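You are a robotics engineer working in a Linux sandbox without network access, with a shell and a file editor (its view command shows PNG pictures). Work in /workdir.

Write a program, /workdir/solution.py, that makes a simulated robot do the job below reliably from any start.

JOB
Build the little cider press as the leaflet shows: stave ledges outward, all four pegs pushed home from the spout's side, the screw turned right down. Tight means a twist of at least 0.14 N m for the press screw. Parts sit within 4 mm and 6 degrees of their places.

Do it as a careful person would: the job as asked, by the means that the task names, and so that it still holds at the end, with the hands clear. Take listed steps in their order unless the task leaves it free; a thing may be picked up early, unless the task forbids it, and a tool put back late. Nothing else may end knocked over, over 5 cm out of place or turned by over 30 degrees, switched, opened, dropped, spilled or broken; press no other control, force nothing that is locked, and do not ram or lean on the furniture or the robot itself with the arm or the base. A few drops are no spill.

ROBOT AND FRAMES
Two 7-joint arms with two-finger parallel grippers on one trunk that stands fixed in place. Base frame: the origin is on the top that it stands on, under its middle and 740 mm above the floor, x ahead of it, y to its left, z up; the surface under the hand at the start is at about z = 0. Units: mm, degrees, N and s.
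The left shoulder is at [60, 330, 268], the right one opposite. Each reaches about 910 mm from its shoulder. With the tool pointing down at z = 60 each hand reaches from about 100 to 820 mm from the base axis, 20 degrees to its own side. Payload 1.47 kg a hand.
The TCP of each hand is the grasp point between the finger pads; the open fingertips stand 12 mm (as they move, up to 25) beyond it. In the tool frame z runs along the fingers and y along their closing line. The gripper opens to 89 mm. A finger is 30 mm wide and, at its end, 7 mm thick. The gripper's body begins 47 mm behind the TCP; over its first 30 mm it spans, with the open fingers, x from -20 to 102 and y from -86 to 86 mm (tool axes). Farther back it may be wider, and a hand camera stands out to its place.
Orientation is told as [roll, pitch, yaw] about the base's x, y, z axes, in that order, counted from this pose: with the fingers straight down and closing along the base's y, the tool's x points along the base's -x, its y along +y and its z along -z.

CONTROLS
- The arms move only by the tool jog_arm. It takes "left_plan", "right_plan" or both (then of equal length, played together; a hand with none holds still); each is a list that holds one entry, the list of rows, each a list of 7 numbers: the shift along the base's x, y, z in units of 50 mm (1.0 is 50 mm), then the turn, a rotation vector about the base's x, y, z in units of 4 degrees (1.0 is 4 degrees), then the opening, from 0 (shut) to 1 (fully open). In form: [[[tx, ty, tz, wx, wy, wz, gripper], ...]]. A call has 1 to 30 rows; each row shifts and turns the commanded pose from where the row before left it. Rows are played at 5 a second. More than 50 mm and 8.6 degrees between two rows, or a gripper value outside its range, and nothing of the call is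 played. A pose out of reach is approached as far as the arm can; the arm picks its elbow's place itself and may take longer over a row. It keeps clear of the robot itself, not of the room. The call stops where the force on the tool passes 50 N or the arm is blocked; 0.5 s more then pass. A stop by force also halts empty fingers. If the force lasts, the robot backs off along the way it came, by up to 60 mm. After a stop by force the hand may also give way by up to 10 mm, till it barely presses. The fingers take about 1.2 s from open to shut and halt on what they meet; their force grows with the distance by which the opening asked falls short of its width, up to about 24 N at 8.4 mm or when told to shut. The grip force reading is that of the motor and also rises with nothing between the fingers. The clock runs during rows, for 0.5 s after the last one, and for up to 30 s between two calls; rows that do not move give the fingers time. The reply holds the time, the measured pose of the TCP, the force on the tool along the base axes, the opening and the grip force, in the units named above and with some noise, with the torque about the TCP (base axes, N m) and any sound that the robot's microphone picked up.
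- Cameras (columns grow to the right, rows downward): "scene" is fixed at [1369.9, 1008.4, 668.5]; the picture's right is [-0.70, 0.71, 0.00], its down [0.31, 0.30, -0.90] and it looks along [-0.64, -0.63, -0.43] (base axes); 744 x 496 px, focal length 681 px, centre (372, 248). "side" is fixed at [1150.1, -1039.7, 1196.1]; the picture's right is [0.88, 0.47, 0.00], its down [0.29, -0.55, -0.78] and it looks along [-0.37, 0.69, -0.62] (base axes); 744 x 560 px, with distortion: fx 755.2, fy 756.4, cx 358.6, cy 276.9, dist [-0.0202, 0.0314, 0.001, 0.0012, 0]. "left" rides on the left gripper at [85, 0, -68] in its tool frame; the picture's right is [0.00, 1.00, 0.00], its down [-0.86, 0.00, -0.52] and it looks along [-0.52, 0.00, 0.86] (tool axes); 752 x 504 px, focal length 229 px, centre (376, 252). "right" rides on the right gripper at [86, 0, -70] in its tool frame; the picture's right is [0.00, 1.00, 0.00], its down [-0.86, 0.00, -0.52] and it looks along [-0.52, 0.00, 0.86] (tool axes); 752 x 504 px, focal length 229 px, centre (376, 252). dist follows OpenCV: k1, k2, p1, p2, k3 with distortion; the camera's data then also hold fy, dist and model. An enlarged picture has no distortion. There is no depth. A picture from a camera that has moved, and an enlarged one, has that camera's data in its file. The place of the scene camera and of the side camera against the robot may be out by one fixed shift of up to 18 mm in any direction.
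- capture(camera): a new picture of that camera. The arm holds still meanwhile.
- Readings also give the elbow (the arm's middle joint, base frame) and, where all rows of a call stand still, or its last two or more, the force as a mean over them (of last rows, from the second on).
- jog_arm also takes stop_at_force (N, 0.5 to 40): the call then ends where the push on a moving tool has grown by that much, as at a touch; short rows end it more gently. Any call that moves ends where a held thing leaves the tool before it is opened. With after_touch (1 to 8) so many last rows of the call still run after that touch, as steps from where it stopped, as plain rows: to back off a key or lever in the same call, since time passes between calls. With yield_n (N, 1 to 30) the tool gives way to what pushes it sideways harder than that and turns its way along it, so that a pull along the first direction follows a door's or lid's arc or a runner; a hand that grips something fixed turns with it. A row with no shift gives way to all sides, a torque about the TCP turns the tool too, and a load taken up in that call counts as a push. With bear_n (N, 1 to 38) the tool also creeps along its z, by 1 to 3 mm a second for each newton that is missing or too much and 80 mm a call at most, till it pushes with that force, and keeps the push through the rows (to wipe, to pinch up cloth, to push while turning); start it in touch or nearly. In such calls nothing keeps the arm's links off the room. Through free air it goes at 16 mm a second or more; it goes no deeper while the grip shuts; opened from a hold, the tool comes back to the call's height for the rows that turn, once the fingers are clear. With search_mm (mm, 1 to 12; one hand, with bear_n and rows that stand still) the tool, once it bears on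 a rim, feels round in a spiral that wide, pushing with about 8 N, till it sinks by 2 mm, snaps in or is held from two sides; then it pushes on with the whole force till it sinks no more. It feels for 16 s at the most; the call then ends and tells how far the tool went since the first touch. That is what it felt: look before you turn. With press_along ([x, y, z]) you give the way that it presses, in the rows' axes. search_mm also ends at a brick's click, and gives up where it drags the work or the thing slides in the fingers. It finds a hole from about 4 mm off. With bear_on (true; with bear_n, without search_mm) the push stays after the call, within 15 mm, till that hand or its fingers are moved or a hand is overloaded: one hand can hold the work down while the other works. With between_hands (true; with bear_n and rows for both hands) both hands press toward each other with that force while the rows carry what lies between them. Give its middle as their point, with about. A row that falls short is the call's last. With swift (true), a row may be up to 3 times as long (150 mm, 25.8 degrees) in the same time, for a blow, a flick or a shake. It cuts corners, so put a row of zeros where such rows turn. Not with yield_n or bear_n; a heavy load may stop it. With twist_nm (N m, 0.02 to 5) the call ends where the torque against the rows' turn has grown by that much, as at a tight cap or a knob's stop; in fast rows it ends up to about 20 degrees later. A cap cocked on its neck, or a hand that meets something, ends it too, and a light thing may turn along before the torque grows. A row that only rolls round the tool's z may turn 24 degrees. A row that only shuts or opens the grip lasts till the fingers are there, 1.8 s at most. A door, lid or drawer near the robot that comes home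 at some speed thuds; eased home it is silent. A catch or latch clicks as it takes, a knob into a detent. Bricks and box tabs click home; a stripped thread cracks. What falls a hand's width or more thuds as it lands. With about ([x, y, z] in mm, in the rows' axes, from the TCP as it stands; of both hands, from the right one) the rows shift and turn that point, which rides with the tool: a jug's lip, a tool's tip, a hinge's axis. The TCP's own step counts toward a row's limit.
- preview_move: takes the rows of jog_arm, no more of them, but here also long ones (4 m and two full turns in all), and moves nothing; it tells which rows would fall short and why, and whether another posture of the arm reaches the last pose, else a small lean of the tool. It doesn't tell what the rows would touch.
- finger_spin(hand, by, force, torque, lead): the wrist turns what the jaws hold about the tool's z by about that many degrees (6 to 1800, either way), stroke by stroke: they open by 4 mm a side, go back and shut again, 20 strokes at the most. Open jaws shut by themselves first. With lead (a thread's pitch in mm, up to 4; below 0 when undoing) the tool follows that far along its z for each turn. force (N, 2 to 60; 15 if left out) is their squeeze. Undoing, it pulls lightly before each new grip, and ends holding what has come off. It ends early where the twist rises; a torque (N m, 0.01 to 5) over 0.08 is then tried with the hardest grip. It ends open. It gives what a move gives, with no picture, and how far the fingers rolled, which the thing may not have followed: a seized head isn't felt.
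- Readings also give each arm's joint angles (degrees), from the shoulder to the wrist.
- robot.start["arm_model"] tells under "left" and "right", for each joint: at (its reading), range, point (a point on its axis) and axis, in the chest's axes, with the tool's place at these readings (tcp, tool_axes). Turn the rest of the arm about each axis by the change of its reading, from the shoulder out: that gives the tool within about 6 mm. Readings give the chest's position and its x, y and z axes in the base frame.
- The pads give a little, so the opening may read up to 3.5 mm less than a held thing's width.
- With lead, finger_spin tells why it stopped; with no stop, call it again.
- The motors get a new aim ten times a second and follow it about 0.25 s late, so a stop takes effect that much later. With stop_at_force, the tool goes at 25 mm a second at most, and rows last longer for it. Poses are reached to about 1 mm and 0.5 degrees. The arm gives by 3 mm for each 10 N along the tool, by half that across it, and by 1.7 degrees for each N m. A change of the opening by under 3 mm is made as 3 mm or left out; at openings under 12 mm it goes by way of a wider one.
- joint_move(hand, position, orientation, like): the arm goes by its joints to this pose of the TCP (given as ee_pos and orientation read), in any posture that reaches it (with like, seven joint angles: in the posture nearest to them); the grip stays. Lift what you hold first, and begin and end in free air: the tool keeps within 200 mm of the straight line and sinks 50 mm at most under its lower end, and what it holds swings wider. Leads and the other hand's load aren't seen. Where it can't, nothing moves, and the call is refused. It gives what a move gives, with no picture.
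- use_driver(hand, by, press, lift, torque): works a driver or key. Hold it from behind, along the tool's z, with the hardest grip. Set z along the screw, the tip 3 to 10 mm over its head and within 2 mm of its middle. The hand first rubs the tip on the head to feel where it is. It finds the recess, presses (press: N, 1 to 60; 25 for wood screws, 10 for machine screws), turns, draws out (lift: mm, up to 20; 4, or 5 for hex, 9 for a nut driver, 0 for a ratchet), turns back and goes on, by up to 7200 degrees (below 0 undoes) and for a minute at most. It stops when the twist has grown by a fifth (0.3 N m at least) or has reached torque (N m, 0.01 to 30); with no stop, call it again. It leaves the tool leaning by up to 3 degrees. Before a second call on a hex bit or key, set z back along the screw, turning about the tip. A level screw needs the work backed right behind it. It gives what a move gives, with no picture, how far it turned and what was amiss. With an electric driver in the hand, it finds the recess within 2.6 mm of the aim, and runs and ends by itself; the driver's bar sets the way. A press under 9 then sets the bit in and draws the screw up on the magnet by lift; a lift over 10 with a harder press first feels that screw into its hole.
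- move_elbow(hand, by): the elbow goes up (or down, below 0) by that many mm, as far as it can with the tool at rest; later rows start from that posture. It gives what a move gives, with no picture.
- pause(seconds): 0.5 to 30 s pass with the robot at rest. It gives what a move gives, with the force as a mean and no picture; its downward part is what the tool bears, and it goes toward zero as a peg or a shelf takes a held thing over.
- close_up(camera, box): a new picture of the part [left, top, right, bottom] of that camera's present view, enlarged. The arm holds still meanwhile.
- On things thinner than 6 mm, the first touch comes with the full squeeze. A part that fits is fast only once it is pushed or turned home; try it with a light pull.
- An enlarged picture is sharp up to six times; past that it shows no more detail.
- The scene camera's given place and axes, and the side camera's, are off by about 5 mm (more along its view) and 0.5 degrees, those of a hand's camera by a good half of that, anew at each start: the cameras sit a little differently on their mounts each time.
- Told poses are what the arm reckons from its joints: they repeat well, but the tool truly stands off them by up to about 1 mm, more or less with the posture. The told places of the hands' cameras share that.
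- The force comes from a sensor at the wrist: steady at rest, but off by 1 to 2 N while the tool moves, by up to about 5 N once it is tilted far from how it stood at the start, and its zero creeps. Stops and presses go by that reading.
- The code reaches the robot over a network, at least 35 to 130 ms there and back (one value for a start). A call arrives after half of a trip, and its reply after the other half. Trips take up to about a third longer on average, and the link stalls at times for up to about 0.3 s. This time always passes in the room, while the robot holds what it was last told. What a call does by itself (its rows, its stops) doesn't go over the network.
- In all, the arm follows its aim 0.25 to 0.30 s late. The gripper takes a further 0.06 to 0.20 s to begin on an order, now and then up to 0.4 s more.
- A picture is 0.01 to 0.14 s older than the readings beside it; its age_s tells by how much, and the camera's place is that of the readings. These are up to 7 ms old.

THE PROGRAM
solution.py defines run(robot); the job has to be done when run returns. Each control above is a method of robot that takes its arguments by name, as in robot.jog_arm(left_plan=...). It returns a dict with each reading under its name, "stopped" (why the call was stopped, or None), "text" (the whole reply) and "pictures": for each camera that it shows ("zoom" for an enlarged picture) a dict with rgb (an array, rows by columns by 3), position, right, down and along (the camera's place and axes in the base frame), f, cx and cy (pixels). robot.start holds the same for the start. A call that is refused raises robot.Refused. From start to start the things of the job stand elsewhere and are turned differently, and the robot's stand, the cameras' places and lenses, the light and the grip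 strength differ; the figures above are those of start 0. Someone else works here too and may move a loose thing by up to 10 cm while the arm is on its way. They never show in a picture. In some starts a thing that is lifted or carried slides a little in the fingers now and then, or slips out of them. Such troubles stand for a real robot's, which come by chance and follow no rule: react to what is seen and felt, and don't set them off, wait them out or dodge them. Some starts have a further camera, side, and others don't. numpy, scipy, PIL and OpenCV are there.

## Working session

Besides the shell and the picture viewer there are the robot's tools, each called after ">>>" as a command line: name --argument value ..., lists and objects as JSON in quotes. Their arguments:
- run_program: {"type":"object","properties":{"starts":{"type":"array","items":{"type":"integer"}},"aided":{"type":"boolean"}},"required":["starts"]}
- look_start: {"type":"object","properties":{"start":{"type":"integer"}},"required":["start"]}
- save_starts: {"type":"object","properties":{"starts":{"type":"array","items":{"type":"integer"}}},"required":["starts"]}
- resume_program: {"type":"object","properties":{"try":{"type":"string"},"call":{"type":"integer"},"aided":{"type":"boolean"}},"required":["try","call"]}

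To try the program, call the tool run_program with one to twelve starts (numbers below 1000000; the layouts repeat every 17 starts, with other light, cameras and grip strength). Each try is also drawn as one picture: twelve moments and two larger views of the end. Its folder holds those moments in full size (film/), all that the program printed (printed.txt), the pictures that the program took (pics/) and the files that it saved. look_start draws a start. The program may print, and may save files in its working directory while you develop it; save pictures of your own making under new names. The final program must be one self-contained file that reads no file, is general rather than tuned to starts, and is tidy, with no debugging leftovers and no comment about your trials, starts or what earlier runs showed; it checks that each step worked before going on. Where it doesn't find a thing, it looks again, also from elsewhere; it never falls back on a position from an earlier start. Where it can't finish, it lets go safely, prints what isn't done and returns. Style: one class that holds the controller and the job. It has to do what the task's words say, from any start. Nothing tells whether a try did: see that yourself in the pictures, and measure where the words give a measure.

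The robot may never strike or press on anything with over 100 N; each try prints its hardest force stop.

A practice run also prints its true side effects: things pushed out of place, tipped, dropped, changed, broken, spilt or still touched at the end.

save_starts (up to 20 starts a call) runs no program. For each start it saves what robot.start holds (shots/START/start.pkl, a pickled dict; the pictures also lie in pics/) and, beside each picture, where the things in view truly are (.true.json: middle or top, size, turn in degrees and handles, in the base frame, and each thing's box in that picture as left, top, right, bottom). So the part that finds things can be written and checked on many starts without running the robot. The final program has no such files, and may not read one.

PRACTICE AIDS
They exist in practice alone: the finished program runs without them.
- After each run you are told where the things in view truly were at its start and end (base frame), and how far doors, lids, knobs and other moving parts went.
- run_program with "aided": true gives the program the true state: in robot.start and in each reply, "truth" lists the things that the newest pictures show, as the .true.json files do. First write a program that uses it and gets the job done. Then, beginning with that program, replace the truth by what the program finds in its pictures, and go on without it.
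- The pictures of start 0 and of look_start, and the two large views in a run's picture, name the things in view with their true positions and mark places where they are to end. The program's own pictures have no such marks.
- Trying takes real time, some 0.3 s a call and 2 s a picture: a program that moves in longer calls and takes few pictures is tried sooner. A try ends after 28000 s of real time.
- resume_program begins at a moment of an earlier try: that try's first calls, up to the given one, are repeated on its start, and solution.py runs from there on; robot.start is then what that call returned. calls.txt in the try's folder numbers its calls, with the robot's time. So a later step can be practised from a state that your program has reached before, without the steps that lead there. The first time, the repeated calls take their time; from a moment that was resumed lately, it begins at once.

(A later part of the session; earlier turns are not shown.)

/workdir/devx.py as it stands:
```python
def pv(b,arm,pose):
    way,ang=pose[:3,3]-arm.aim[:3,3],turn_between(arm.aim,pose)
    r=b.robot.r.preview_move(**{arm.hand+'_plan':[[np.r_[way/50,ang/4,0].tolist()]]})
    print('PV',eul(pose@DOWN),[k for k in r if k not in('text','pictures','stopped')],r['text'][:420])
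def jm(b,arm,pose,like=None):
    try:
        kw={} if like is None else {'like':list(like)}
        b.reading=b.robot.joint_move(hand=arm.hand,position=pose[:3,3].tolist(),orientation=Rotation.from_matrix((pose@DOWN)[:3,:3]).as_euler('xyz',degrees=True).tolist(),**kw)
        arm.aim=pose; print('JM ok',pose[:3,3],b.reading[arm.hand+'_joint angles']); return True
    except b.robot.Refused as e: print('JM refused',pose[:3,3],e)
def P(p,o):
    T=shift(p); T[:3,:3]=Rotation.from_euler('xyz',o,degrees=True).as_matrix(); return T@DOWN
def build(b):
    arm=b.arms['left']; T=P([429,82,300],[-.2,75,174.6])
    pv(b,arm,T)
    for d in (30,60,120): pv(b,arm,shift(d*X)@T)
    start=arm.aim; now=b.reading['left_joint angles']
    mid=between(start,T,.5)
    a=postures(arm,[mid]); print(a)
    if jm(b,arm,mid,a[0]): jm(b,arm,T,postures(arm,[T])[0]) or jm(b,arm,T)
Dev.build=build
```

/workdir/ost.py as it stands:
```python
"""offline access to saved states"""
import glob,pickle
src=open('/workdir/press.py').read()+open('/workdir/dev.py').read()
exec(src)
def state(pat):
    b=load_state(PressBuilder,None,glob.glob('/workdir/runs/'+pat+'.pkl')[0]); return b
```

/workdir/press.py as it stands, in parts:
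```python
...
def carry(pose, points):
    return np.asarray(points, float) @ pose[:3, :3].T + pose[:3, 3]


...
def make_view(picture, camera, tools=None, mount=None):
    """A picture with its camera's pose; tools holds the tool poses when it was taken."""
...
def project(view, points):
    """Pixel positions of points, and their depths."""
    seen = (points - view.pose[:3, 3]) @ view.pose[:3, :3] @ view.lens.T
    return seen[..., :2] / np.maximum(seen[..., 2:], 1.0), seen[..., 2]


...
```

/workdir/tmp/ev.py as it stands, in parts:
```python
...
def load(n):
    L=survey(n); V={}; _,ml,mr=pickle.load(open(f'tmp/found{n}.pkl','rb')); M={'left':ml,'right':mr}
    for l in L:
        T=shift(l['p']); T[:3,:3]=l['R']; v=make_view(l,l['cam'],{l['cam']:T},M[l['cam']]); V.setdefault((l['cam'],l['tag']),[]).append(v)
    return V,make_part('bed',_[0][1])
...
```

>>> resume_program --try "027_start4" --call 403

```text
start 4: the program ran to its end; ended at 687 s after 7 calls; force stops 0; side effects: fp post1 is still touched; picture: runs/028_start4/film.png
truly, at the start (base frame, mm): press bed middle [463.0, 197.0, 36.0], turned 85.0 degrees; basket stave middle [615.0, -243.0, 58.0], turned -4.0 degrees; basket stave middle [619.0, -193.0, 58.0], turned -4.0 degrees; basket stave middle [623.0, -143.0, 58.0], turned -4.0 degrees; basket stave middle [627.0, -93.0, 58.0], turned -4.0 degrees; basket stave middle [631.0, -43.0, 58.0], turned -4.0 degrees; basket stave middle [543.0, -237.0, 58.0], turned -4.0 degrees; basket stave middle [547.0, -187.0, 58.0], turned -4.0 degrees; basket stave middle [551.0, -138.0, 58.0], turned -4.0 degrees; basket stave middle [555.0, -88.0, 58.0], turned -4.0 degrees; basket stave middle [559.0, -38.0, 58.0],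 turned -4.0 degrees; iron hoop middle [426.0, -205.0, 18.0], turned 67.0 degrees; pressing plate middle [469.0, 455.0, 62.0], turned 81.0 degrees; oak upright middle [313.0, 339.0, 101.0], turned 95.0 degrees; oak upright middle [454.0, 524.0, 44.0], turned -53.0 degrees; dark peg middle [678.0, 414.0, 6.0], turned 168.0 degrees
truly, at the end (base frame, mm): press bed middle [463.0, 197.0, 36.0], turned 85.0 degrees; basket stave middle [404.0, 218.0, 102.0], turned 157.0 degrees; basket stave middle [417.0, 159.0, 102.0], turned -131.0 degrees; basket stave middle [401.0, 186.0, 102.0], turned -167.0 degrees; basket stave middle [499.0, 177.0, 102.0], turned -23.0 degrees; basket stave middle [485.0, 237.0, 102.0], turned 49.0 degrees; basket stave middle [478.0, 153.0, 102.0], turned -59.0 degrees; basket stave middle [447.0, 146.0, 102.0], turned -95.0 degrees; basket stave middle [502.0, 209.0, 102.0], turned 13.0 degrees; basket stave middle [456.0, 250.0, 102.0], turned 85.0 degrees; basket stave middle [425.0, 243.0, 102.0], turned 121.0 degrees; iron hoop middle [451.0, 199.0, 142.0], turned -95.0 degrees; pressing plate middle [451.0, 198.0, 120.0], turned 130.0 degrees; oak upright middle [313.0, 339.0, 101.0], turned 95.0 degrees; oak upright middle [442.0, 81.0, 297.0], turned -95.0 degrees; dark peg middle [678.0, 414.0, 6.0], turned 168.0 degrees
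PV ([429.0, 82.0, 300.0], [174.6, 75.0, -0.2]) ['every row is in reach'] every row is in reach
PV ([459.0, 82.0, 300.0], [174.6, 75.0, -0.2]) ['every row is in reach'] every row is in reach
PV ([489.0, 82.0, 300.0], [174.6, 75.0, -0.2]) ['every row is in reach'] every row is in reach
PV ([549.0, 82.0, 300.0], [174.6, 75.0, -0.2]) ['every row is in reach'] every row is in reach
[array([  6.02, -35.32,   0.39, 144.18,  -7.51,  49.41,  29.58])]
JM ok [444.36 305.33 300.  ] [5.3, -35.3, 0.9, 144.2, -6.8, 49.4, 28.8]
JM refused [429.  82. 300.] it found no way there; nothing moved
JM ok [429.  82. 300.] [-27.1, -66.9, 60.5, 162.8, -40.6, -16.2, 92.0]
placed 12 real 3
```

```bash
cd /workdir && rm devx.py && ./p - <<'EOF'
import cv2,json,numpy as np
from press import *
ims=[]
for n in ('scene','side'):
    im=cv2.imread(f'start0/pics/000_{n}.png'); j=json.load(open(f'start0/pics/000_{n}.json'))
    v=make_view({**j,'rgb':im,'f':j.get('f',j.get('fx'))},n)
    for x in (-100,0,100):
        for z in range(0,901,100):
            u=project(v,np.array([[x,0,z*1.]]))[0][0]; cv2.circle(im,tuple(np.int32(u)),2,(0,255,0) if x==0 else (255,0,0),-1)
    ims.append(cv2.resize(im[:400,200:600] if n=='scene' else im[:400,0:400],None,fx=1.5,fy=1.5))
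cv2.imwrite('tmp/m1.png',np.hstack(ims))
EOF
```

```text
(no output)
```

View /workdir/tmp/m1.png

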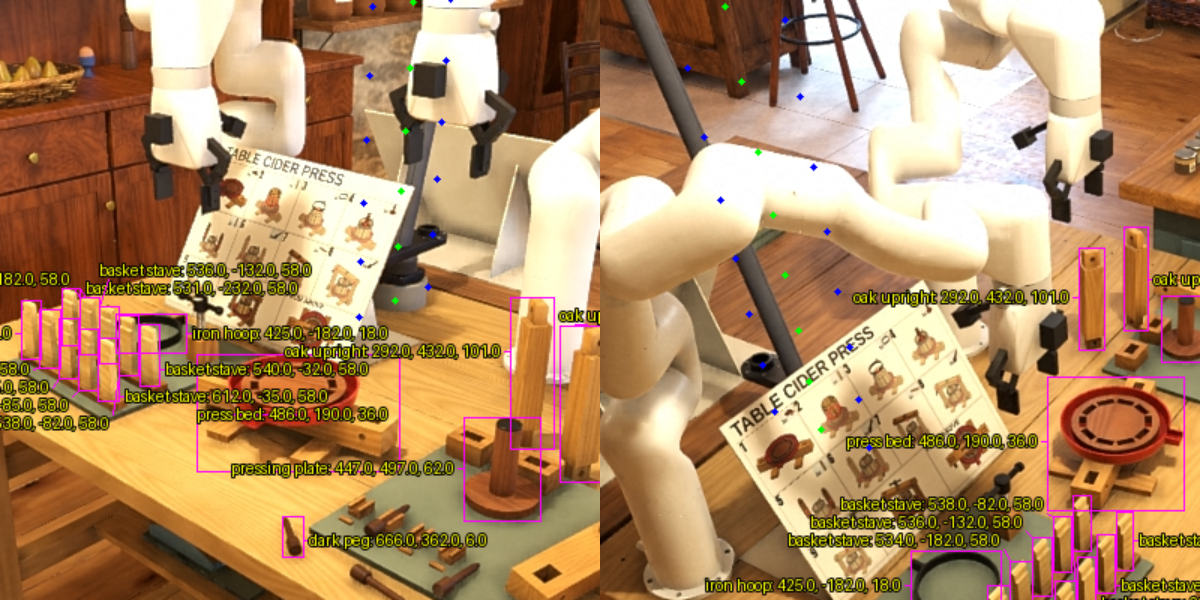

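```bash
cd /workdir && cat > map.py <<'EOF'
from ost import *
import sys
ims=[]
for st in sys.argv[1:]:
    b=state(st); im=np.full((420,700,3),255,np.uint8)
    def px(P): return np.int32(np.c_[(P[:,1]+550)/2,(P[:,0]+40)/2])
    def dots(P,col):
        u=px(P); ok=(u>=0).all(1)&(u<[700,420]).all(1); im[u[ok,1],u[ok,0]]=col if np.ndim(col)==1 else col[ok]
    dots(b.table,np.array([200,200,200]))
    C=b.clutter[np.argsort(b.clutter[:,2])]; dots(C,cv2.applyColorMap(np.uint8(np.clip(C[:,2],0,255))[:,None],cv2.COLORMAP_TURBO)[:,0])
    for p in b.parts:
        if not p.hand: dots(carry(p.pose,p.shape.points),np.array([255,0,255]))
    for a in b.arms.values(): cv2.circle(im,tuple(px(a.points[:1])[0].tolist()),32,(0,0,0))
    for x in range(0,800,100): cv2.putText(im,str(x),(0,(x+40)//2),0,.35,0)
    for y in range(-500,900,100): cv2.putText(im,str(y),((y+550)//2,10),0,.35,0)
    ims.append(im)
while len(ims)%2: ims.append(ims[0]*0)
cv2.imwrite('tmp/m1.png',np.vstack([np.hstack(ims[i:i+2]) for i in range(0,len(ims),2)]))
EOF
./p map.py 027_start4/state393 027_start13/state82 027_start6/state406 027_start9/state651
```

```text
(no output)
```

View /workdir/tmp/m1.png

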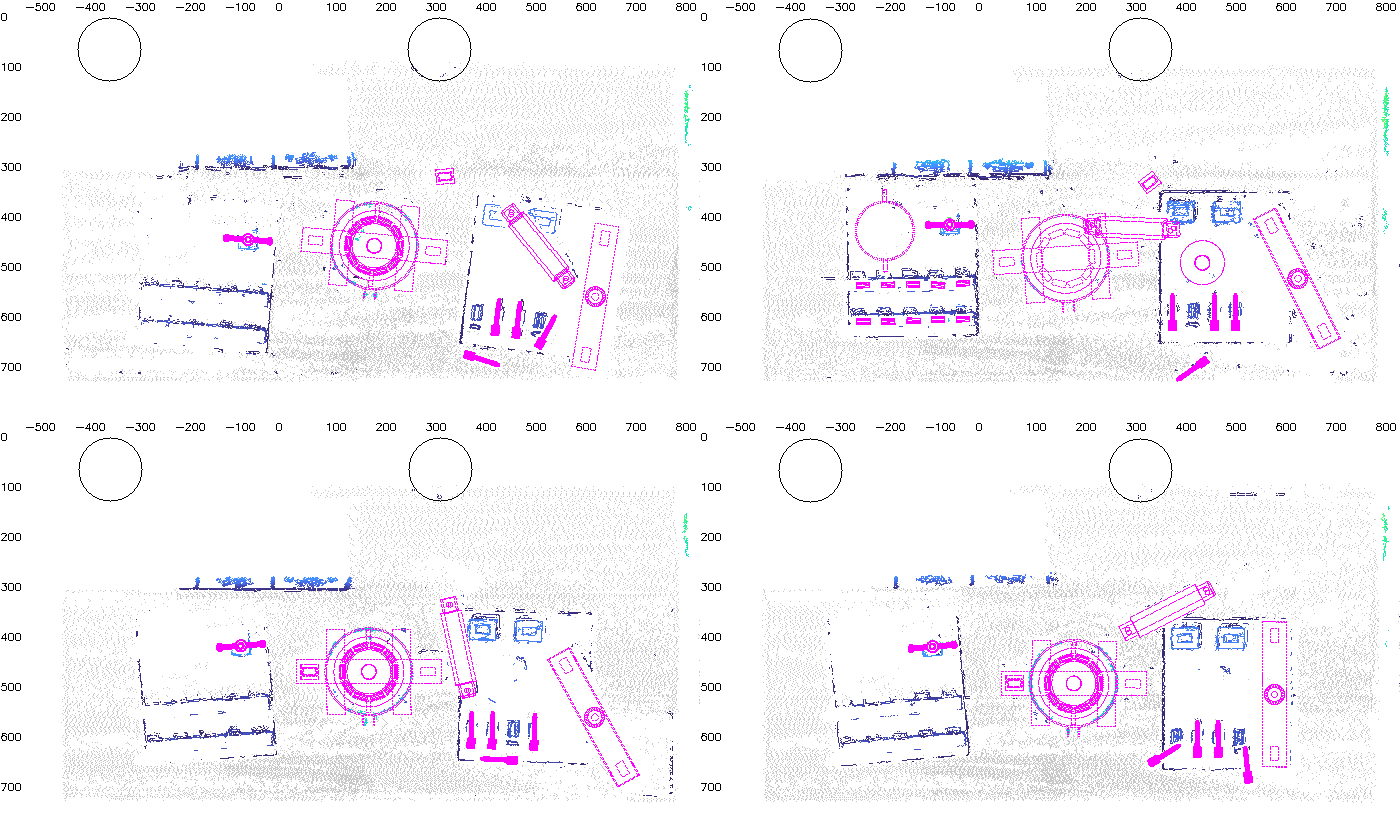

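```bash
cd /workdir && ls && wc -l src/* && cat src/a_geometry.py
```

```text
__pycache__
ba.py
build.py
cfg.json
dev.py
dev0.py
dev1.py
devrun.py
ed.py
lg
m2.py
m3.py
m4.py
m5.py
m6.py
m7.py
m_bed.py
map.py
ost.py
p
pics
press.py
runs
shots
show.py
show2.py
solution.py
src
start0
tmp
tools.py
vis0.py
  279 src/a_geometry.py
  228 src/b_vision.py
  215 src/c_finding.py
  190 src/d_arm.py
  820 src/e_job.py
 1732 total
"""Builds the table cider press in the leaflet's order.

Parts are found by stereo from the hand cameras and measured by fitting their edges to
pictures. Poses are 4 x 4 matrices, lengths are in mm and angles in degrees.
"""

import heapq
import itertools
from types import SimpleNamespace

import cv2
import numpy as np
from scipy import ndimage
from scipy.spatial import ConvexHull, cKDTree
from scipy.spatial.transform import Rotation

X, Y, Z = np.eye(3)


# ---------------------------------------------------------------------------- geometry

def unit(v):
    return v / np.maximum(np.linalg.norm(v, axis=-1, keepdims=True), 1e-9)


def shift(vector):
    pose = np.eye(4)
    pose[:3, 3] = vector
    return pose


def turn(rotvec, about=(0, 0, 0)):
    pose = np.eye(4)
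    pose[:3, :3] = cv2.Rodrigues(np.radians(np.asarray(rotvec, float)))[0]
    pose[:3, 3] = about - pose[:3, :3] @ about
    return pose


def inverse(pose):
    return np.linalg.inv(pose)


def carry(pose, points):
    return np.asarray(points, float) @ pose[:3, :3].T + pose[:3, 3]


def turn_between(start, end):
    """The rotation vector, in base axes, that leads from one pose to another."""
    return Rotation.from_matrix(end[:3, :3] @ start[:3, :3].T).as_rotvec(degrees=True)


def angle_between(a, b):
    return float(np.degrees(np.arccos(np.clip(unit(a) @ unit(b), -1, 1))))


def heading(vector):
    return float(np.degrees(np.arctan2(vector[1], vector[0])))


def level(angle):
    """The level unit vector with that heading."""
    return turn(angle * Z)[:3, 0]


def box(x0, x1, y0, y1, z0, z1):
    return np.array(list(itertools.product((x0, x1), (y0, y1), (z0, z1))), float)


def rectangle(x0, x1, y0, y1, z):
    return np.array([[x0, y0, z], [x1, y0, z], [x1, y1, z], [x0, y1, z]], float)


def lathe(profile, sides=32, axis=2):
    """Corners of a turned body; the profile lists (radius, place along the axis)."""
    angles = (np.arange(sides) + 0.5) * 2 * np.pi / sides
    circle = np.c_[np.cos(angles), np.sin(angles)] * 2 / (1 + np.cos(np.pi / sides))
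    points = np.concatenate([np.c_[r * circle, np.full(sides, z)] for r, z in profile])
    return np.roll(points, axis - 2, axis=1)


def extrude(profile, half_width):
    return np.array([[x, y, z] for x, z in profile for y in (-half_width, half_width)], float)


# ------------------------------------------------------------------------------ shapes

def edge_samples(a, b, normal, other_normal, smooth, step):
    """Rows of (point, tangent, the two face normals, whether it shows only in outline)."""
    count = max(1, round(np.linalg.norm(b - a) / step))
    return [np.r_[a + (k + 0.5) / count * (b - a), unit(b - a), normal, other_normal, smooth]
            for k in range(count)]


def make_shape(solids, outlines=(), plain=(), step=3.0):
    """A shape of convex solids, of outlines and of plain solids whose edges are not used.

    An outline is (corners, normal); a normal of 1 or -1 points away from or towards the z axis.
    """
    rng = np.random.default_rng(0)
    rows, planes, skins = [], [], []
    for index, corners in enumerate([*solids, *plain]):
        hull = ConvexHull(corners)
        normals = hull.equations[:, :3]
        planes.append(np.unique(hull.equations.round(5), axis=0))
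        a, b, c = corners[hull.simplices].transpose(1, 0, 2)
        areas = np.linalg.norm(np.cross(b - a, c - a), axis=1)
        faces = rng.choice(len(areas), int(hull.area / step ** 2) + 1, p=areas / areas.sum())
        weights = rng.dirichlet(np.ones(3), len(faces))
        skins.append(np.c_[np.einsum("nk,nkd->nd", weights, corners[hull.simplices[faces]]),
                           normals[faces]])
        if index >= len(solids):
            continue
        for face, (triangle, neighbours) in enumerate(zip(hull.simplices, hull.neighbors)):
            for corner, neighbour in enumerate(neighbours):
                flatness = normals[face] @ normals[neighbour]
                if neighbour > face and flatness < 0.99995:
                    rows += edge_samples(*corners[np.delete(triangle, corner)], normals[face],
                                         normals[neighbour], flatness > 0.96, step)
    for corners, normal in outlines:
        for a, b in zip(corners, np.roll(corners, -1, axis=0)):
            facing = normal if np.ndim(normal) else normal * unit((a + b) * [1, 1, 0])
            rows += edge_samples(a, b, facing, facing, False, step)
    rows, skin = np.array(rows), np.concatenate(skins)
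    shape = SimpleNamespace(planes=planes)
    inside = lambda u, v: depth_inside(shape, rows[:, :3] + u * rows[:, 6:9] + v * rows[:, 9:12]) > 0.05
    flush = (inside(0.5, -0.5) | inside(-0.5, 0.5)) & ~inside(0.5, 0.5)
    rows = rows[(depth_inside(shape, rows[:, :3]) < 0.2) & ~(flush & (rows[:, 12] == 0)
                                                            & (rows[:, 6:9] != rows[:, 9:12]).any(1))]
    skin = skin[depth_inside(shape, skin[:, :3] + 0.3 * skin[:, 3:]) < 0]
    shape.points, shape.tangents = rows[:, :3], rows[:, 3:6]
    shape.normals, shape.smooth = rows[:, 6:12].reshape(-1, 2, 3), rows[:, 12] > 0
    shape.skin, shape.skin_normals = skin[:, :3], skin[:, 3:]
    shape.cloud = np.r_[shape.skin, shape.points[~shape.smooth]]
    shape.middle = (shape.cloud.min(0) + shape.cloud.max(0)) / 2
    shape.radius = np.linalg.norm(shape.cloud - shape.middle, axis=1).max()
    return shape


def depth_inside(shape, points):
    """How deep each point lies in the shape; below zero, about how far outside it is."""
    return np.max([-(points @ p[:, :3].T + p[:, 3]).max(1) for p in shape.planes], axis=0)


def hidden(shape, eye, points):
    """Which of the points the shape hides from the eye, all in the shape's frame."""
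    result = np.zeros(len(points), bool)
    for planes in shape.planes:
        near = points @ planes[:, :3].T + planes[:, 3] + 0.3
        slope = planes[:, :3] @ eye + planes[:, 3] + 0.3 - near
        crossing = -near / np.where(abs(slope) < 1e-9, 1e-9, slope)
        enters = np.where(slope < 0, crossing, 0).max(1, initial=0)
        result |= enters < np.where(slope >= 0, crossing, 1).min(1, initial=1)
    return result


def visible_edges(shape, eye):
    facing = np.einsum("nd,nkd->nk", unit(eye - shape.points), shape.normals)
    index = np.nonzero(np.where(shape.smooth, facing.prod(1) < 0, facing.max(1) > 0.05))[0]
    return index[~hidden(shape, eye, shape.points[index])]


def mortises(top, hole_height):
    """Outlines of the two mortises and their peg holes, in the bed or the crossbeam."""
    outlines = []
    for x in (-118, 118):
        outlines.append((rectangle(x - 14.4, x + 14.4, -8.4, 8.4, top), Z))
        outlines += [(lathe([(4.6, 24 * side)], 12, 1) + [x, 0, hole_height], side * Y)
                     for side in (-1, 1)]
    return outlines


def bed_shape():
    """Origin under the tray's middle, x along the beam, the spout towards -y."""
    slots = [(carry(turn(36 * k * Z), rectangle(46, 58, -14, 14, 68)), Z) for k in range(10)]
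    rings = [(lathe([ring], 96), Z) for ring in ((88, 72), (85, 72), (70, 68))]
    spout = [(rectangle(x - 1, x + 1, -107, -88, 66), Z) for x in (-11, 11)]
    return make_shape(
        [box(-145, 145, -24, 24, 14, 50), box(48, 84, -85, 85, 0, 14), box(-84, -48, -85, 85, 0, 14)],
        slots + rings + spout + mortises(50, 35),
        [lathe([(87.5, 50), (87.5, 68)]), box(-12, 12, -107, -85, 52, 60)])


def stave_shape():
    """Origin in the middle of the foot, the ledge towards +x."""
    body = [(-4, 0), (4, 0), (5.5, 3), (5.5, 80), (-5.5, 80), (-5.5, 3)]
    head = [(-5.5, 80), (1.6, 80), (1.6, 90), (-1.6, 96), (-5.5, 96)]
    return make_shape([extrude(body, 13.3), extrude(head, 13.3)], step=2.0)


def hoop_shape():
    """Origin in the middle of the lower rim, the lugs along y."""
    piece = np.array([r * level(a) + z * Z for r in (57.3, 59.4) for a in (-7.5, 7.5) for z in (0, 16)])
    rims = [(lathe([ring], 96), normal)
            for ring, normal in (((56.5, 16), Z), ((59.5, 16), Z), ((56.5, 0), -1), ((59.5, 0), 1))]
    return make_shape([box(-4, 4, 59.5, 82, 0, 16), box(-4, 4, -82, -59.5, 0, 16)], rims,
                      [carry(turn(15 * k * Z), piece) for k in range(24)])


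def plate_shape():
    """Origin in the middle of the underside."""
    return make_shape([lathe([(44, 0), (44, 14)], 64), lathe([(15, 14), (15, 103), (14, 104)])])


def upright_shape():
    """Origin in the middle of the lower end, the holes along y, the tapered tenon on top."""
    holes = [(lathe([(5, 8 * side)], 16, 1) + height * Z, side * Y)
             for side in (-1, 1) for height in (13, 189)]
    top = np.r_[box(-14, 14, -8, 8, 174, 198), rectangle(-12, 12, -6, 6, 202)]
    return make_shape([box(-17.7, 17.7, -14.7, 14.7, 28, 174), box(-14, 14, -8, 8, 0, 28), top],
                      holes, step=2.5)


def beam_shape():
    """Origin in the middle of the underside, x along the beam."""
    return make_shape([box(-145, 145, -24, 24, 0, 30), lathe([(20, 30), (20, 33), (14, 40)])],
                      mortises(30, 15) + [(lathe([(7, 40)], 16), Z)])


def peg_shape():
    """Origin under the head, z towards the tip."""
    return make_shape([lathe([(7, -20), (8, -19), (8, 0)], 24), lathe([(4.3, 0), (4.3, 46), (2.2, 54)], 24)],
                      step=1.5)


def screw_shape():
    """Origin on top of the hub, x along the bar, the tip towards -z."""
    solids = [lathe([(12, -22), (12, -2), (10, 0)]), lathe([(6.5, -57), (6.5, -22)], 24),
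              lathe([(4, -104), (5.7, -102), (5.7, -57)], 24)]
    for side in (-1, 1):
        for profile in ([(5, 12), (5, 37.5)], [(5, 37.5), (7.5, 40), (7.5, 46), (4, 49)]):
            solids.append(lathe([(r, side * x) for r, x in profile], 24, 0) - 11 * Z)
    return make_shape(solids, step=2.0)


def finger_shape(side):
    """Origin in the middle of the pad's front edge, axes as the tool's."""
    return make_shape([box(-15, 15, 2.1 * side, 7.2 * side, -37, -1), box(-14.5, 14.5, 0, 2.1 * side, -36, -1.8),
                       box(-9.5, 9.5, 7.2 * side, 13.2 * side, -37, -13)], step=1.5)


def kind(shape, tone, rests, fallen, aside, lean, twins, lookalikes):
    """A kind of part and its colour.

    rests, fallen and aside list turns: how it usually rests, how else it may lie, and how it
    may be put down. lean tells how far it may be off plumb when it stands. twins are the spins
    that leave it the same, lookalikes the turns that nearly do.
    """
    turns = lambda rotvecs: [turn(rotvec) for rotvec in rotvecs]
    return SimpleNamespace(shape=shape, tone=tone, rests=turns(rests), fallen=turns(fallen), aside=turns(aside),
                           lean=lean, twins=turns(angle * Z for angle in twins),
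                           lookalikes=[turn(rotvec, shape.middle * Z) for rotvec in lookalikes])


STANDING, ON_FACE, ON_BACK, ON_SIDE = 0 * Z, 90 * Y, -90 * Y, 90 * X
LEANING = [angle * axis for angle in (30, 60) for axis in (X, Y)]
KINDS = {
    "bed": kind(bed_shape(), "any", [STANDING], [], [], 0.05, [0], [36 * k * Z for k in range(1, 10)]),
    "plate": kind(plate_shape(), "any", [STANDING], [20 * Y, 108 * Y], [STANDING], 1, range(0, 360, 15), []),
    "beam": kind(beam_shape(), "light", [STANDING], [ON_SIDE, 20 * Y, 20 * X], [STANDING], 4, [0, 180], []),
    "upright": kind(upright_shape(), "light", [STANDING, ON_FACE, ON_SIDE, 68 * Y, 68 * X], LEANING,
                    [ON_FACE, ON_SIDE], 0.2, [0, 180], [90 * Z, 180 * X]),
    "stave": kind(stave_shape(), "light", [STANDING], [ON_FACE, ON_BACK, ON_SIDE, *LEANING],
                  [STANDING, ON_FACE, ON_BACK], 0.2, [0], [180 * Z, 180 * X, 180 * Y]),
    "hoop": kind(hoop_shape(), "dark", [STANDING], [20 * X, 20 * Y], [STANDING], 1, [0, 180],
                 [10 * k * Z for k in range(1, 18)]),
    "screw": kind(screw_shape(), "dark", [STANDING], [ON_SIDE, 60 * X], [ON_SIDE], 0.5, [0, 180], []),
    "peg": kind(peg_shape(), "dark", [ON_FACE], [60 * Y, 120 * Y], [ON_FACE], 1, [0], []),
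}
FINGERS = {side: finger_shape(side) for side in (-1, 1)}


def make_part(name, pose, shape=None):
    """A part; while it is in a hand, its pose is given in that tool's frame."""
    return SimpleNamespace(name=name, shape=shape or KINDS[name].shape, pose=pose, hand=None,
                           seat=None, home=False, misses=[])


def middle(part):
    return carry(part.pose, part.shape.middle)
```

```bash
cd /workdir && cat src/b_vision.py
```

```text
# ------------------------------------------------------------------------------- views

def make_view(picture, camera, tools=None, mount=None):
    """A picture with its camera's pose; tools holds the tool poses when it was taken."""
    u, _, vt = np.linalg.svd(np.array([picture["right"], picture["down"], picture["along"]]).T)
    told = shift(picture["position"])
    told[:3, :3] = u @ vt
    lens = np.array([[picture["f"], 0, picture["cx"] - 0.5],
                     [0, picture["f"], picture["cy"] - 0.5], [0, 0, 1]])
    image = cv2.GaussianBlur(np.asarray(picture["rgb"], np.float32), (0, 0), 0.7)
    return SimpleNamespace(camera=camera, told=told, pose=told if mount is None else told @ mount,
                           lens=lens, image=image, tools=tools)


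def project(view, points):
    """Pixel positions of points, and their depths."""
    seen = (points - view.pose[:3, 3]) @ view.pose[:3, :3] @ view.lens.T
    return seen[..., :2] / np.maximum(seen[..., 2:], 1.0), seen[..., 2]


def in_frame(view, pixels, depths, border=4):
    height, width = view.image.shape[:2]
    return ((pixels > border) & (pixels < [width - border, height - border])).all(-1) & (depths > 20)


def framing(camera, size, points, border):
    """The box in a camera's picture of that size that takes in the points, with a border in mm."""
    pixels, depths = project(camera, points)
    spare = border * camera.lens[0, 0] / depths.clip(40)[:, None]
    low, high = (pixels - spare).min(0).clip(0, size), (pixels + spare).max(0).clip(0, size)
    extent = size * max(*(high - low) / size, 1 / 6)
    corner = ((low + high - extent) / 2).clip(0, size - extent)
    return np.r_[corner, corner + extent].round()


def pose_in(view, part):
    return view.tools[part.hand] @ part.pose if part.hand else part.pose


def edges_in(view, part, others=()):
    """The part's edge samples that the view should show: their indices and base positions."""
    pose, eye = pose_in(view, part), view.pose[:3, 3]
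    index = visible_edges(part.shape, carry(inverse(pose), eye))
    points = carry(pose, part.shape.points[index])
    shown = in_frame(view, *project(view, points))
    for other in others:
        if other is part or not shown.any():
            continue
        back = inverse(pose_in(view, other))
        own, own_eye = carry(back, points), carry(back, eye)
        rays = unit(own - own_eye)
        near = shown & (np.linalg.norm(np.cross(rays, other.shape.middle - own_eye), axis=1)
                        < other.shape.radius)
        shown[near] = ~hidden(other.shape, own_eye, own[near])
    return index[shown], points[shown]


def match_edges(view, points, tangents, reach):
    """Looks across each edge sample, within about reach pixels, for an edge in the picture.

    Returns the directions looked along, the offsets found (pixels) and their weights.
    """
    pixels = project(view, points)[0]
    along = unit(project(view, points + 0.1 * tangents)[0] - pixels)
    across = np.c_[-along[:, 1], along[:, 0]]
    half = np.ceil(max(3, 2.5 * reach))
    offsets = np.arange(-half - 1, half + 1.01, 0.5)
    profile = 0
    for slide in (-1.5, 0, 1.5):
        where = ((pixels + slide * along)[:, None] + offsets[:, None] * across[:, None]).astype(np.float32)
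        profile = profile + cv2.remap(view.image, where, None, cv2.INTER_LINEAR,
                                      borderMode=cv2.BORDER_REPLICATE) / 3
    change, offsets = profile[:, 4:] - profile[:, :-4], offsets[2:-2]
    slope = np.linalg.norm(change, axis=2)
    contrast = np.linalg.norm(change / (profile[:, 4:] + profile[:, :-4] + 30), axis=2)
    peak = np.zeros(slope.shape, bool)
    peak[:, 1:-1] = (slope[:, 1:-1] >= slope[:, :-2]) & (slope[:, 1:-1] > slope[:, 2:])
    merit = (peak * (contrast > 0.012) * contrast / (contrast + 0.05)
             * np.exp(-0.5 * (offsets / reach) ** 2))
    rows, best = np.arange(len(points)), merit.argmax(1).clip(1, len(offsets) - 2)
    before, at, after = (slope[rows, best + k] for k in (-1, 0, 1))
    refinement = 0.25 * (before - after) / np.minimum(before - 2 * at + after, -1e-9)
    return across, offsets[best] + refinement.clip(-0.5, 0.5), merit[rows, best]


def edge_residuals(view, part, index, reach):
    """Per sample: base position, the direction (per mm) it is measured in, error (mm), weight."""
    pose = pose_in(view, part)
    points = carry(pose, part.shape.points[index])
    pixels, depths = project(view, points)
    scale = view.lens[0, 0] / np.median(depths)
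    across, offsets, weights = match_edges(view, points, part.shape.tangents[index] @ pose[:3, :3].T,
                                           max(reach * scale, 0.8))
    gradients = np.stack([((project(view, points + 0.01 * axis)[0] - pixels) * across).sum(1)
                          for axis in np.eye(3)], 1) / (0.01 * scale)
    return points, gradients, offsets / scale, weights


def edge_matches(part, views, others):
    """For each edge sample that the views should show, how well they do, from 0 to 1."""
    shown = [(view, edges_in(view, part, others)[0]) for view in views]
    return np.concatenate([[]] + [edge_residuals(view, part, index, 0.6)[3] for view, index in shown if len(index)])


def support(part, views, others=()):
    """How well, on average, the pictures show the part's edges where its pose puts them."""
    matches = edge_matches(part, views, others)
    return matches.sum() / (len(matches) + 20)


def evidence(part, views, others=()):
    """How many more of the part's edges show than would by chance; compares rival poses."""
    return (edge_matches(part, views, others) - 0.3).sum()


def pivot(part):
    """The frame that a part's errors are told in: its middle, or the pads that hold it."""
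    return shift(14 * Z) if part.hand else part.pose @ shift(part.shape.middle)


def fit(views, groups, reaches, others=(), cameras=()):
    """Moves parts, and corrects cameras, until model edges lie on the pictures' edges.

    groups lists (parts, slack) and cameras lists (views, slack); the members of one entry share
    one correction. A slack gives the expected error in own axes: three shifts, three turns.
    """
    slack = np.maximum(np.array([s for _, s in [*groups, *cameras]], float).ravel(), 1e-4)
    moved = np.zeros(len(slack))
    members = [(g, part) for g, (parts, _) in enumerate(groups) for part in parts]
    blockers = [part for _, part in members] + list(others)
    shown = {}
    for round_, reach in enumerate(reaches):
        jacobians, errors, weights = [], [], []
        pivots = [pivot(parts[0]) for parts, _ in groups]
        for k, (view, (g, part)) in enumerate(itertools.product(views, members)):
            if round_ % 3 == 0:
                shown[k] = edges_in(view, part, blockers)[0]
            if not len(shown[k]):
                continue
            points, gradients, error, weight = edge_residuals(view, part, shown[k], reach)
            jacobian = np.zeros((len(points), len(slack)))
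            frames = [(g, view.tools[part.hand] @ pivots[g] if part.hand else pivots[g], 1)]
            frames += [(len(groups) + c, view.pose, -1) for c, (shared, _) in enumerate(cameras)
                       if any(view is member for member in shared)]
            for column, frame, sign in frames:
                turning = np.radians(np.cross(points - frame[:3, 3], gradients))
                jacobian[:, 6 * column:6 * column + 6] = sign * np.c_[gradients @ frame[:3, :3],
                                                                      turning @ frame[:3, :3]]
            jacobians.append(jacobian)
            errors.append(error)
            weights.append(weight)
        if not jacobians:
            return
        jacobian, error, weight = (np.concatenate(x) for x in (jacobians, errors, weights))
        step = np.zeros(len(slack))
        for _ in range(5):
            robust = weight / (0.3 + reach) ** 2 / (1 + ((error - jacobian @ step) / (0.6 * reach)) ** 2)
            step = np.linalg.solve(jacobian.T @ (jacobian * robust[:, None]) + np.diag(slack ** -2),
                                   jacobian.T @ (robust * error) - moved / slack ** 2)
        moved += step
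        motions = [shift(own[:3]) @ turn(own[3:]) for own in step.reshape(-1, 6)]
        for g, part in members:
            part.pose = pivots[g] @ motions[g] @ inverse(pivots[g]) @ part.pose
        for (shared, _), motion in zip(cameras, motions[len(groups):]):
            for view in shared:
                view.pose = view.pose @ motion


# ------------------------------------------------------------------------------ stereo

def smooth_costs(costs, step_cost=0.12, jump_cost=1.6):
    """Semi-global matching along rows and columns."""
    total = np.zeros_like(costs)
    for axis in (0, 1):
        lines, sums = np.ascontiguousarray(np.moveaxis(costs, axis, 0)), np.moveaxis(total, axis, 0)
        for order in (range(len(lines)), reversed(range(len(lines)))):
            path = np.zeros_like(lines[0])
            for k in order:
                best = np.minimum(path, jump_cost)
                np.minimum(best[:, 1:], path[:, :-1] + step_cost, out=best[:, 1:])
                np.minimum(best[:, :-1], path[:, 1:] + step_cost, out=best[:, :-1])
                path = best + lines[k]
                sums[k] += path
                path -= path.min(1, keepdims=True)
    return total


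def stereo(views, top=285.0, levels=120):
    """Points seen in the first view, by sweeping level planes through all the views.

    Each point comes with its colour and with whether it is sure and lies on an edge.
    """
    first = views[0]
    eye, size = first.pose[:3, 3], first.image.shape[1::-1]
    greys = [np.log(view.image @ np.float32([0.35, 0.45, 0.2]) + 12) for view in views]
    details = [cv2.GaussianBlur(g, (0, 0), 0.6) - cv2.GaussianBlur(g, (0, 0), 2.2) for g in greys]
    halve = lambda image: cv2.resize(image, (size[0] // 2, size[1] // 2), interpolation=cv2.INTER_AREA)
    pool = lambda image: cv2.blur(halve(image), (3, 3))
    back = first.pose[:3, :3] @ np.linalg.inv(first.lens)
    nearness = np.linspace(1 / (eye[2] + 15), 1 / (eye[2] - top), levels)
    energy, costs = pool(details[0] ** 2), []
    for plane in [1 / (eye[2] + 740), *nearness]:
        mismatch = []
        for view, detail in zip(views[1:], details[1:]):
            warp = (view.lens @ view.pose[:3, :3].T
                    @ (np.eye(3) - np.outer(eye - view.pose[:3, 3], plane * Z)) @ back)
            seen = cv2.warpPerspective(detail, warp, size, flags=cv2.INTER_LINEAR | cv2.WARP_INVERSE_MAP)
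            mismatch.append(1 - (2 * pool(seen * details[0]) + 4e-5) / (energy + pool(seen ** 2) + 1e-4))
        costs.append(0.3 * (np.minimum(mismatch[0], mismatch[2]) + np.minimum(mismatch[1], mismatch[3]))
                     + 0.1 * sum(mismatch))
    costs = np.stack(costs, -1)
    total = smooth_costs(costs)
    best = total.argmin(-1)
    within, best = (best > 1) & (best < levels), best.clip(2, levels - 1)
    before, at, after = (np.take_along_axis(costs, best[..., None] + k, -1)[..., 0] for k in (-1, 0, 1))
    exact = best - 1 + np.clip(0.5 * (before - after) / np.maximum(before - 2 * at + after, 1e-6), -0.7, 0.7)
    drop = 1 / (nearness[0] + exact * (nearness[1] - nearness[0]))
    rows, columns = np.indices(best.shape)
    rays = np.stack([2 * columns + 0.5, 2 * rows + 0.5, np.ones(best.shape)], -1) @ back.T
    points = eye - rays * (drop / rays[..., 2])[..., None]
    sure = within & (cv2.blur(at, (3, 3)) < 0.5)
    cv2.filterSpeckles(patches := np.where(sure, best, 0).astype(np.int16), 0, 40, 2)
    tones = np.uint8(np.clip(45 * np.log(cv2.GaussianBlur(first.image, (0, 0), 0.8) + 12), 0, 255))
    edge = halve(cv2.Canny(tones, 7, 14, L2gradient=True)) > 0
    return SimpleNamespace(view=first, views=views, points=points, sure=patches > 0, edge=edge,
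                           colours=halve(first.image))
```

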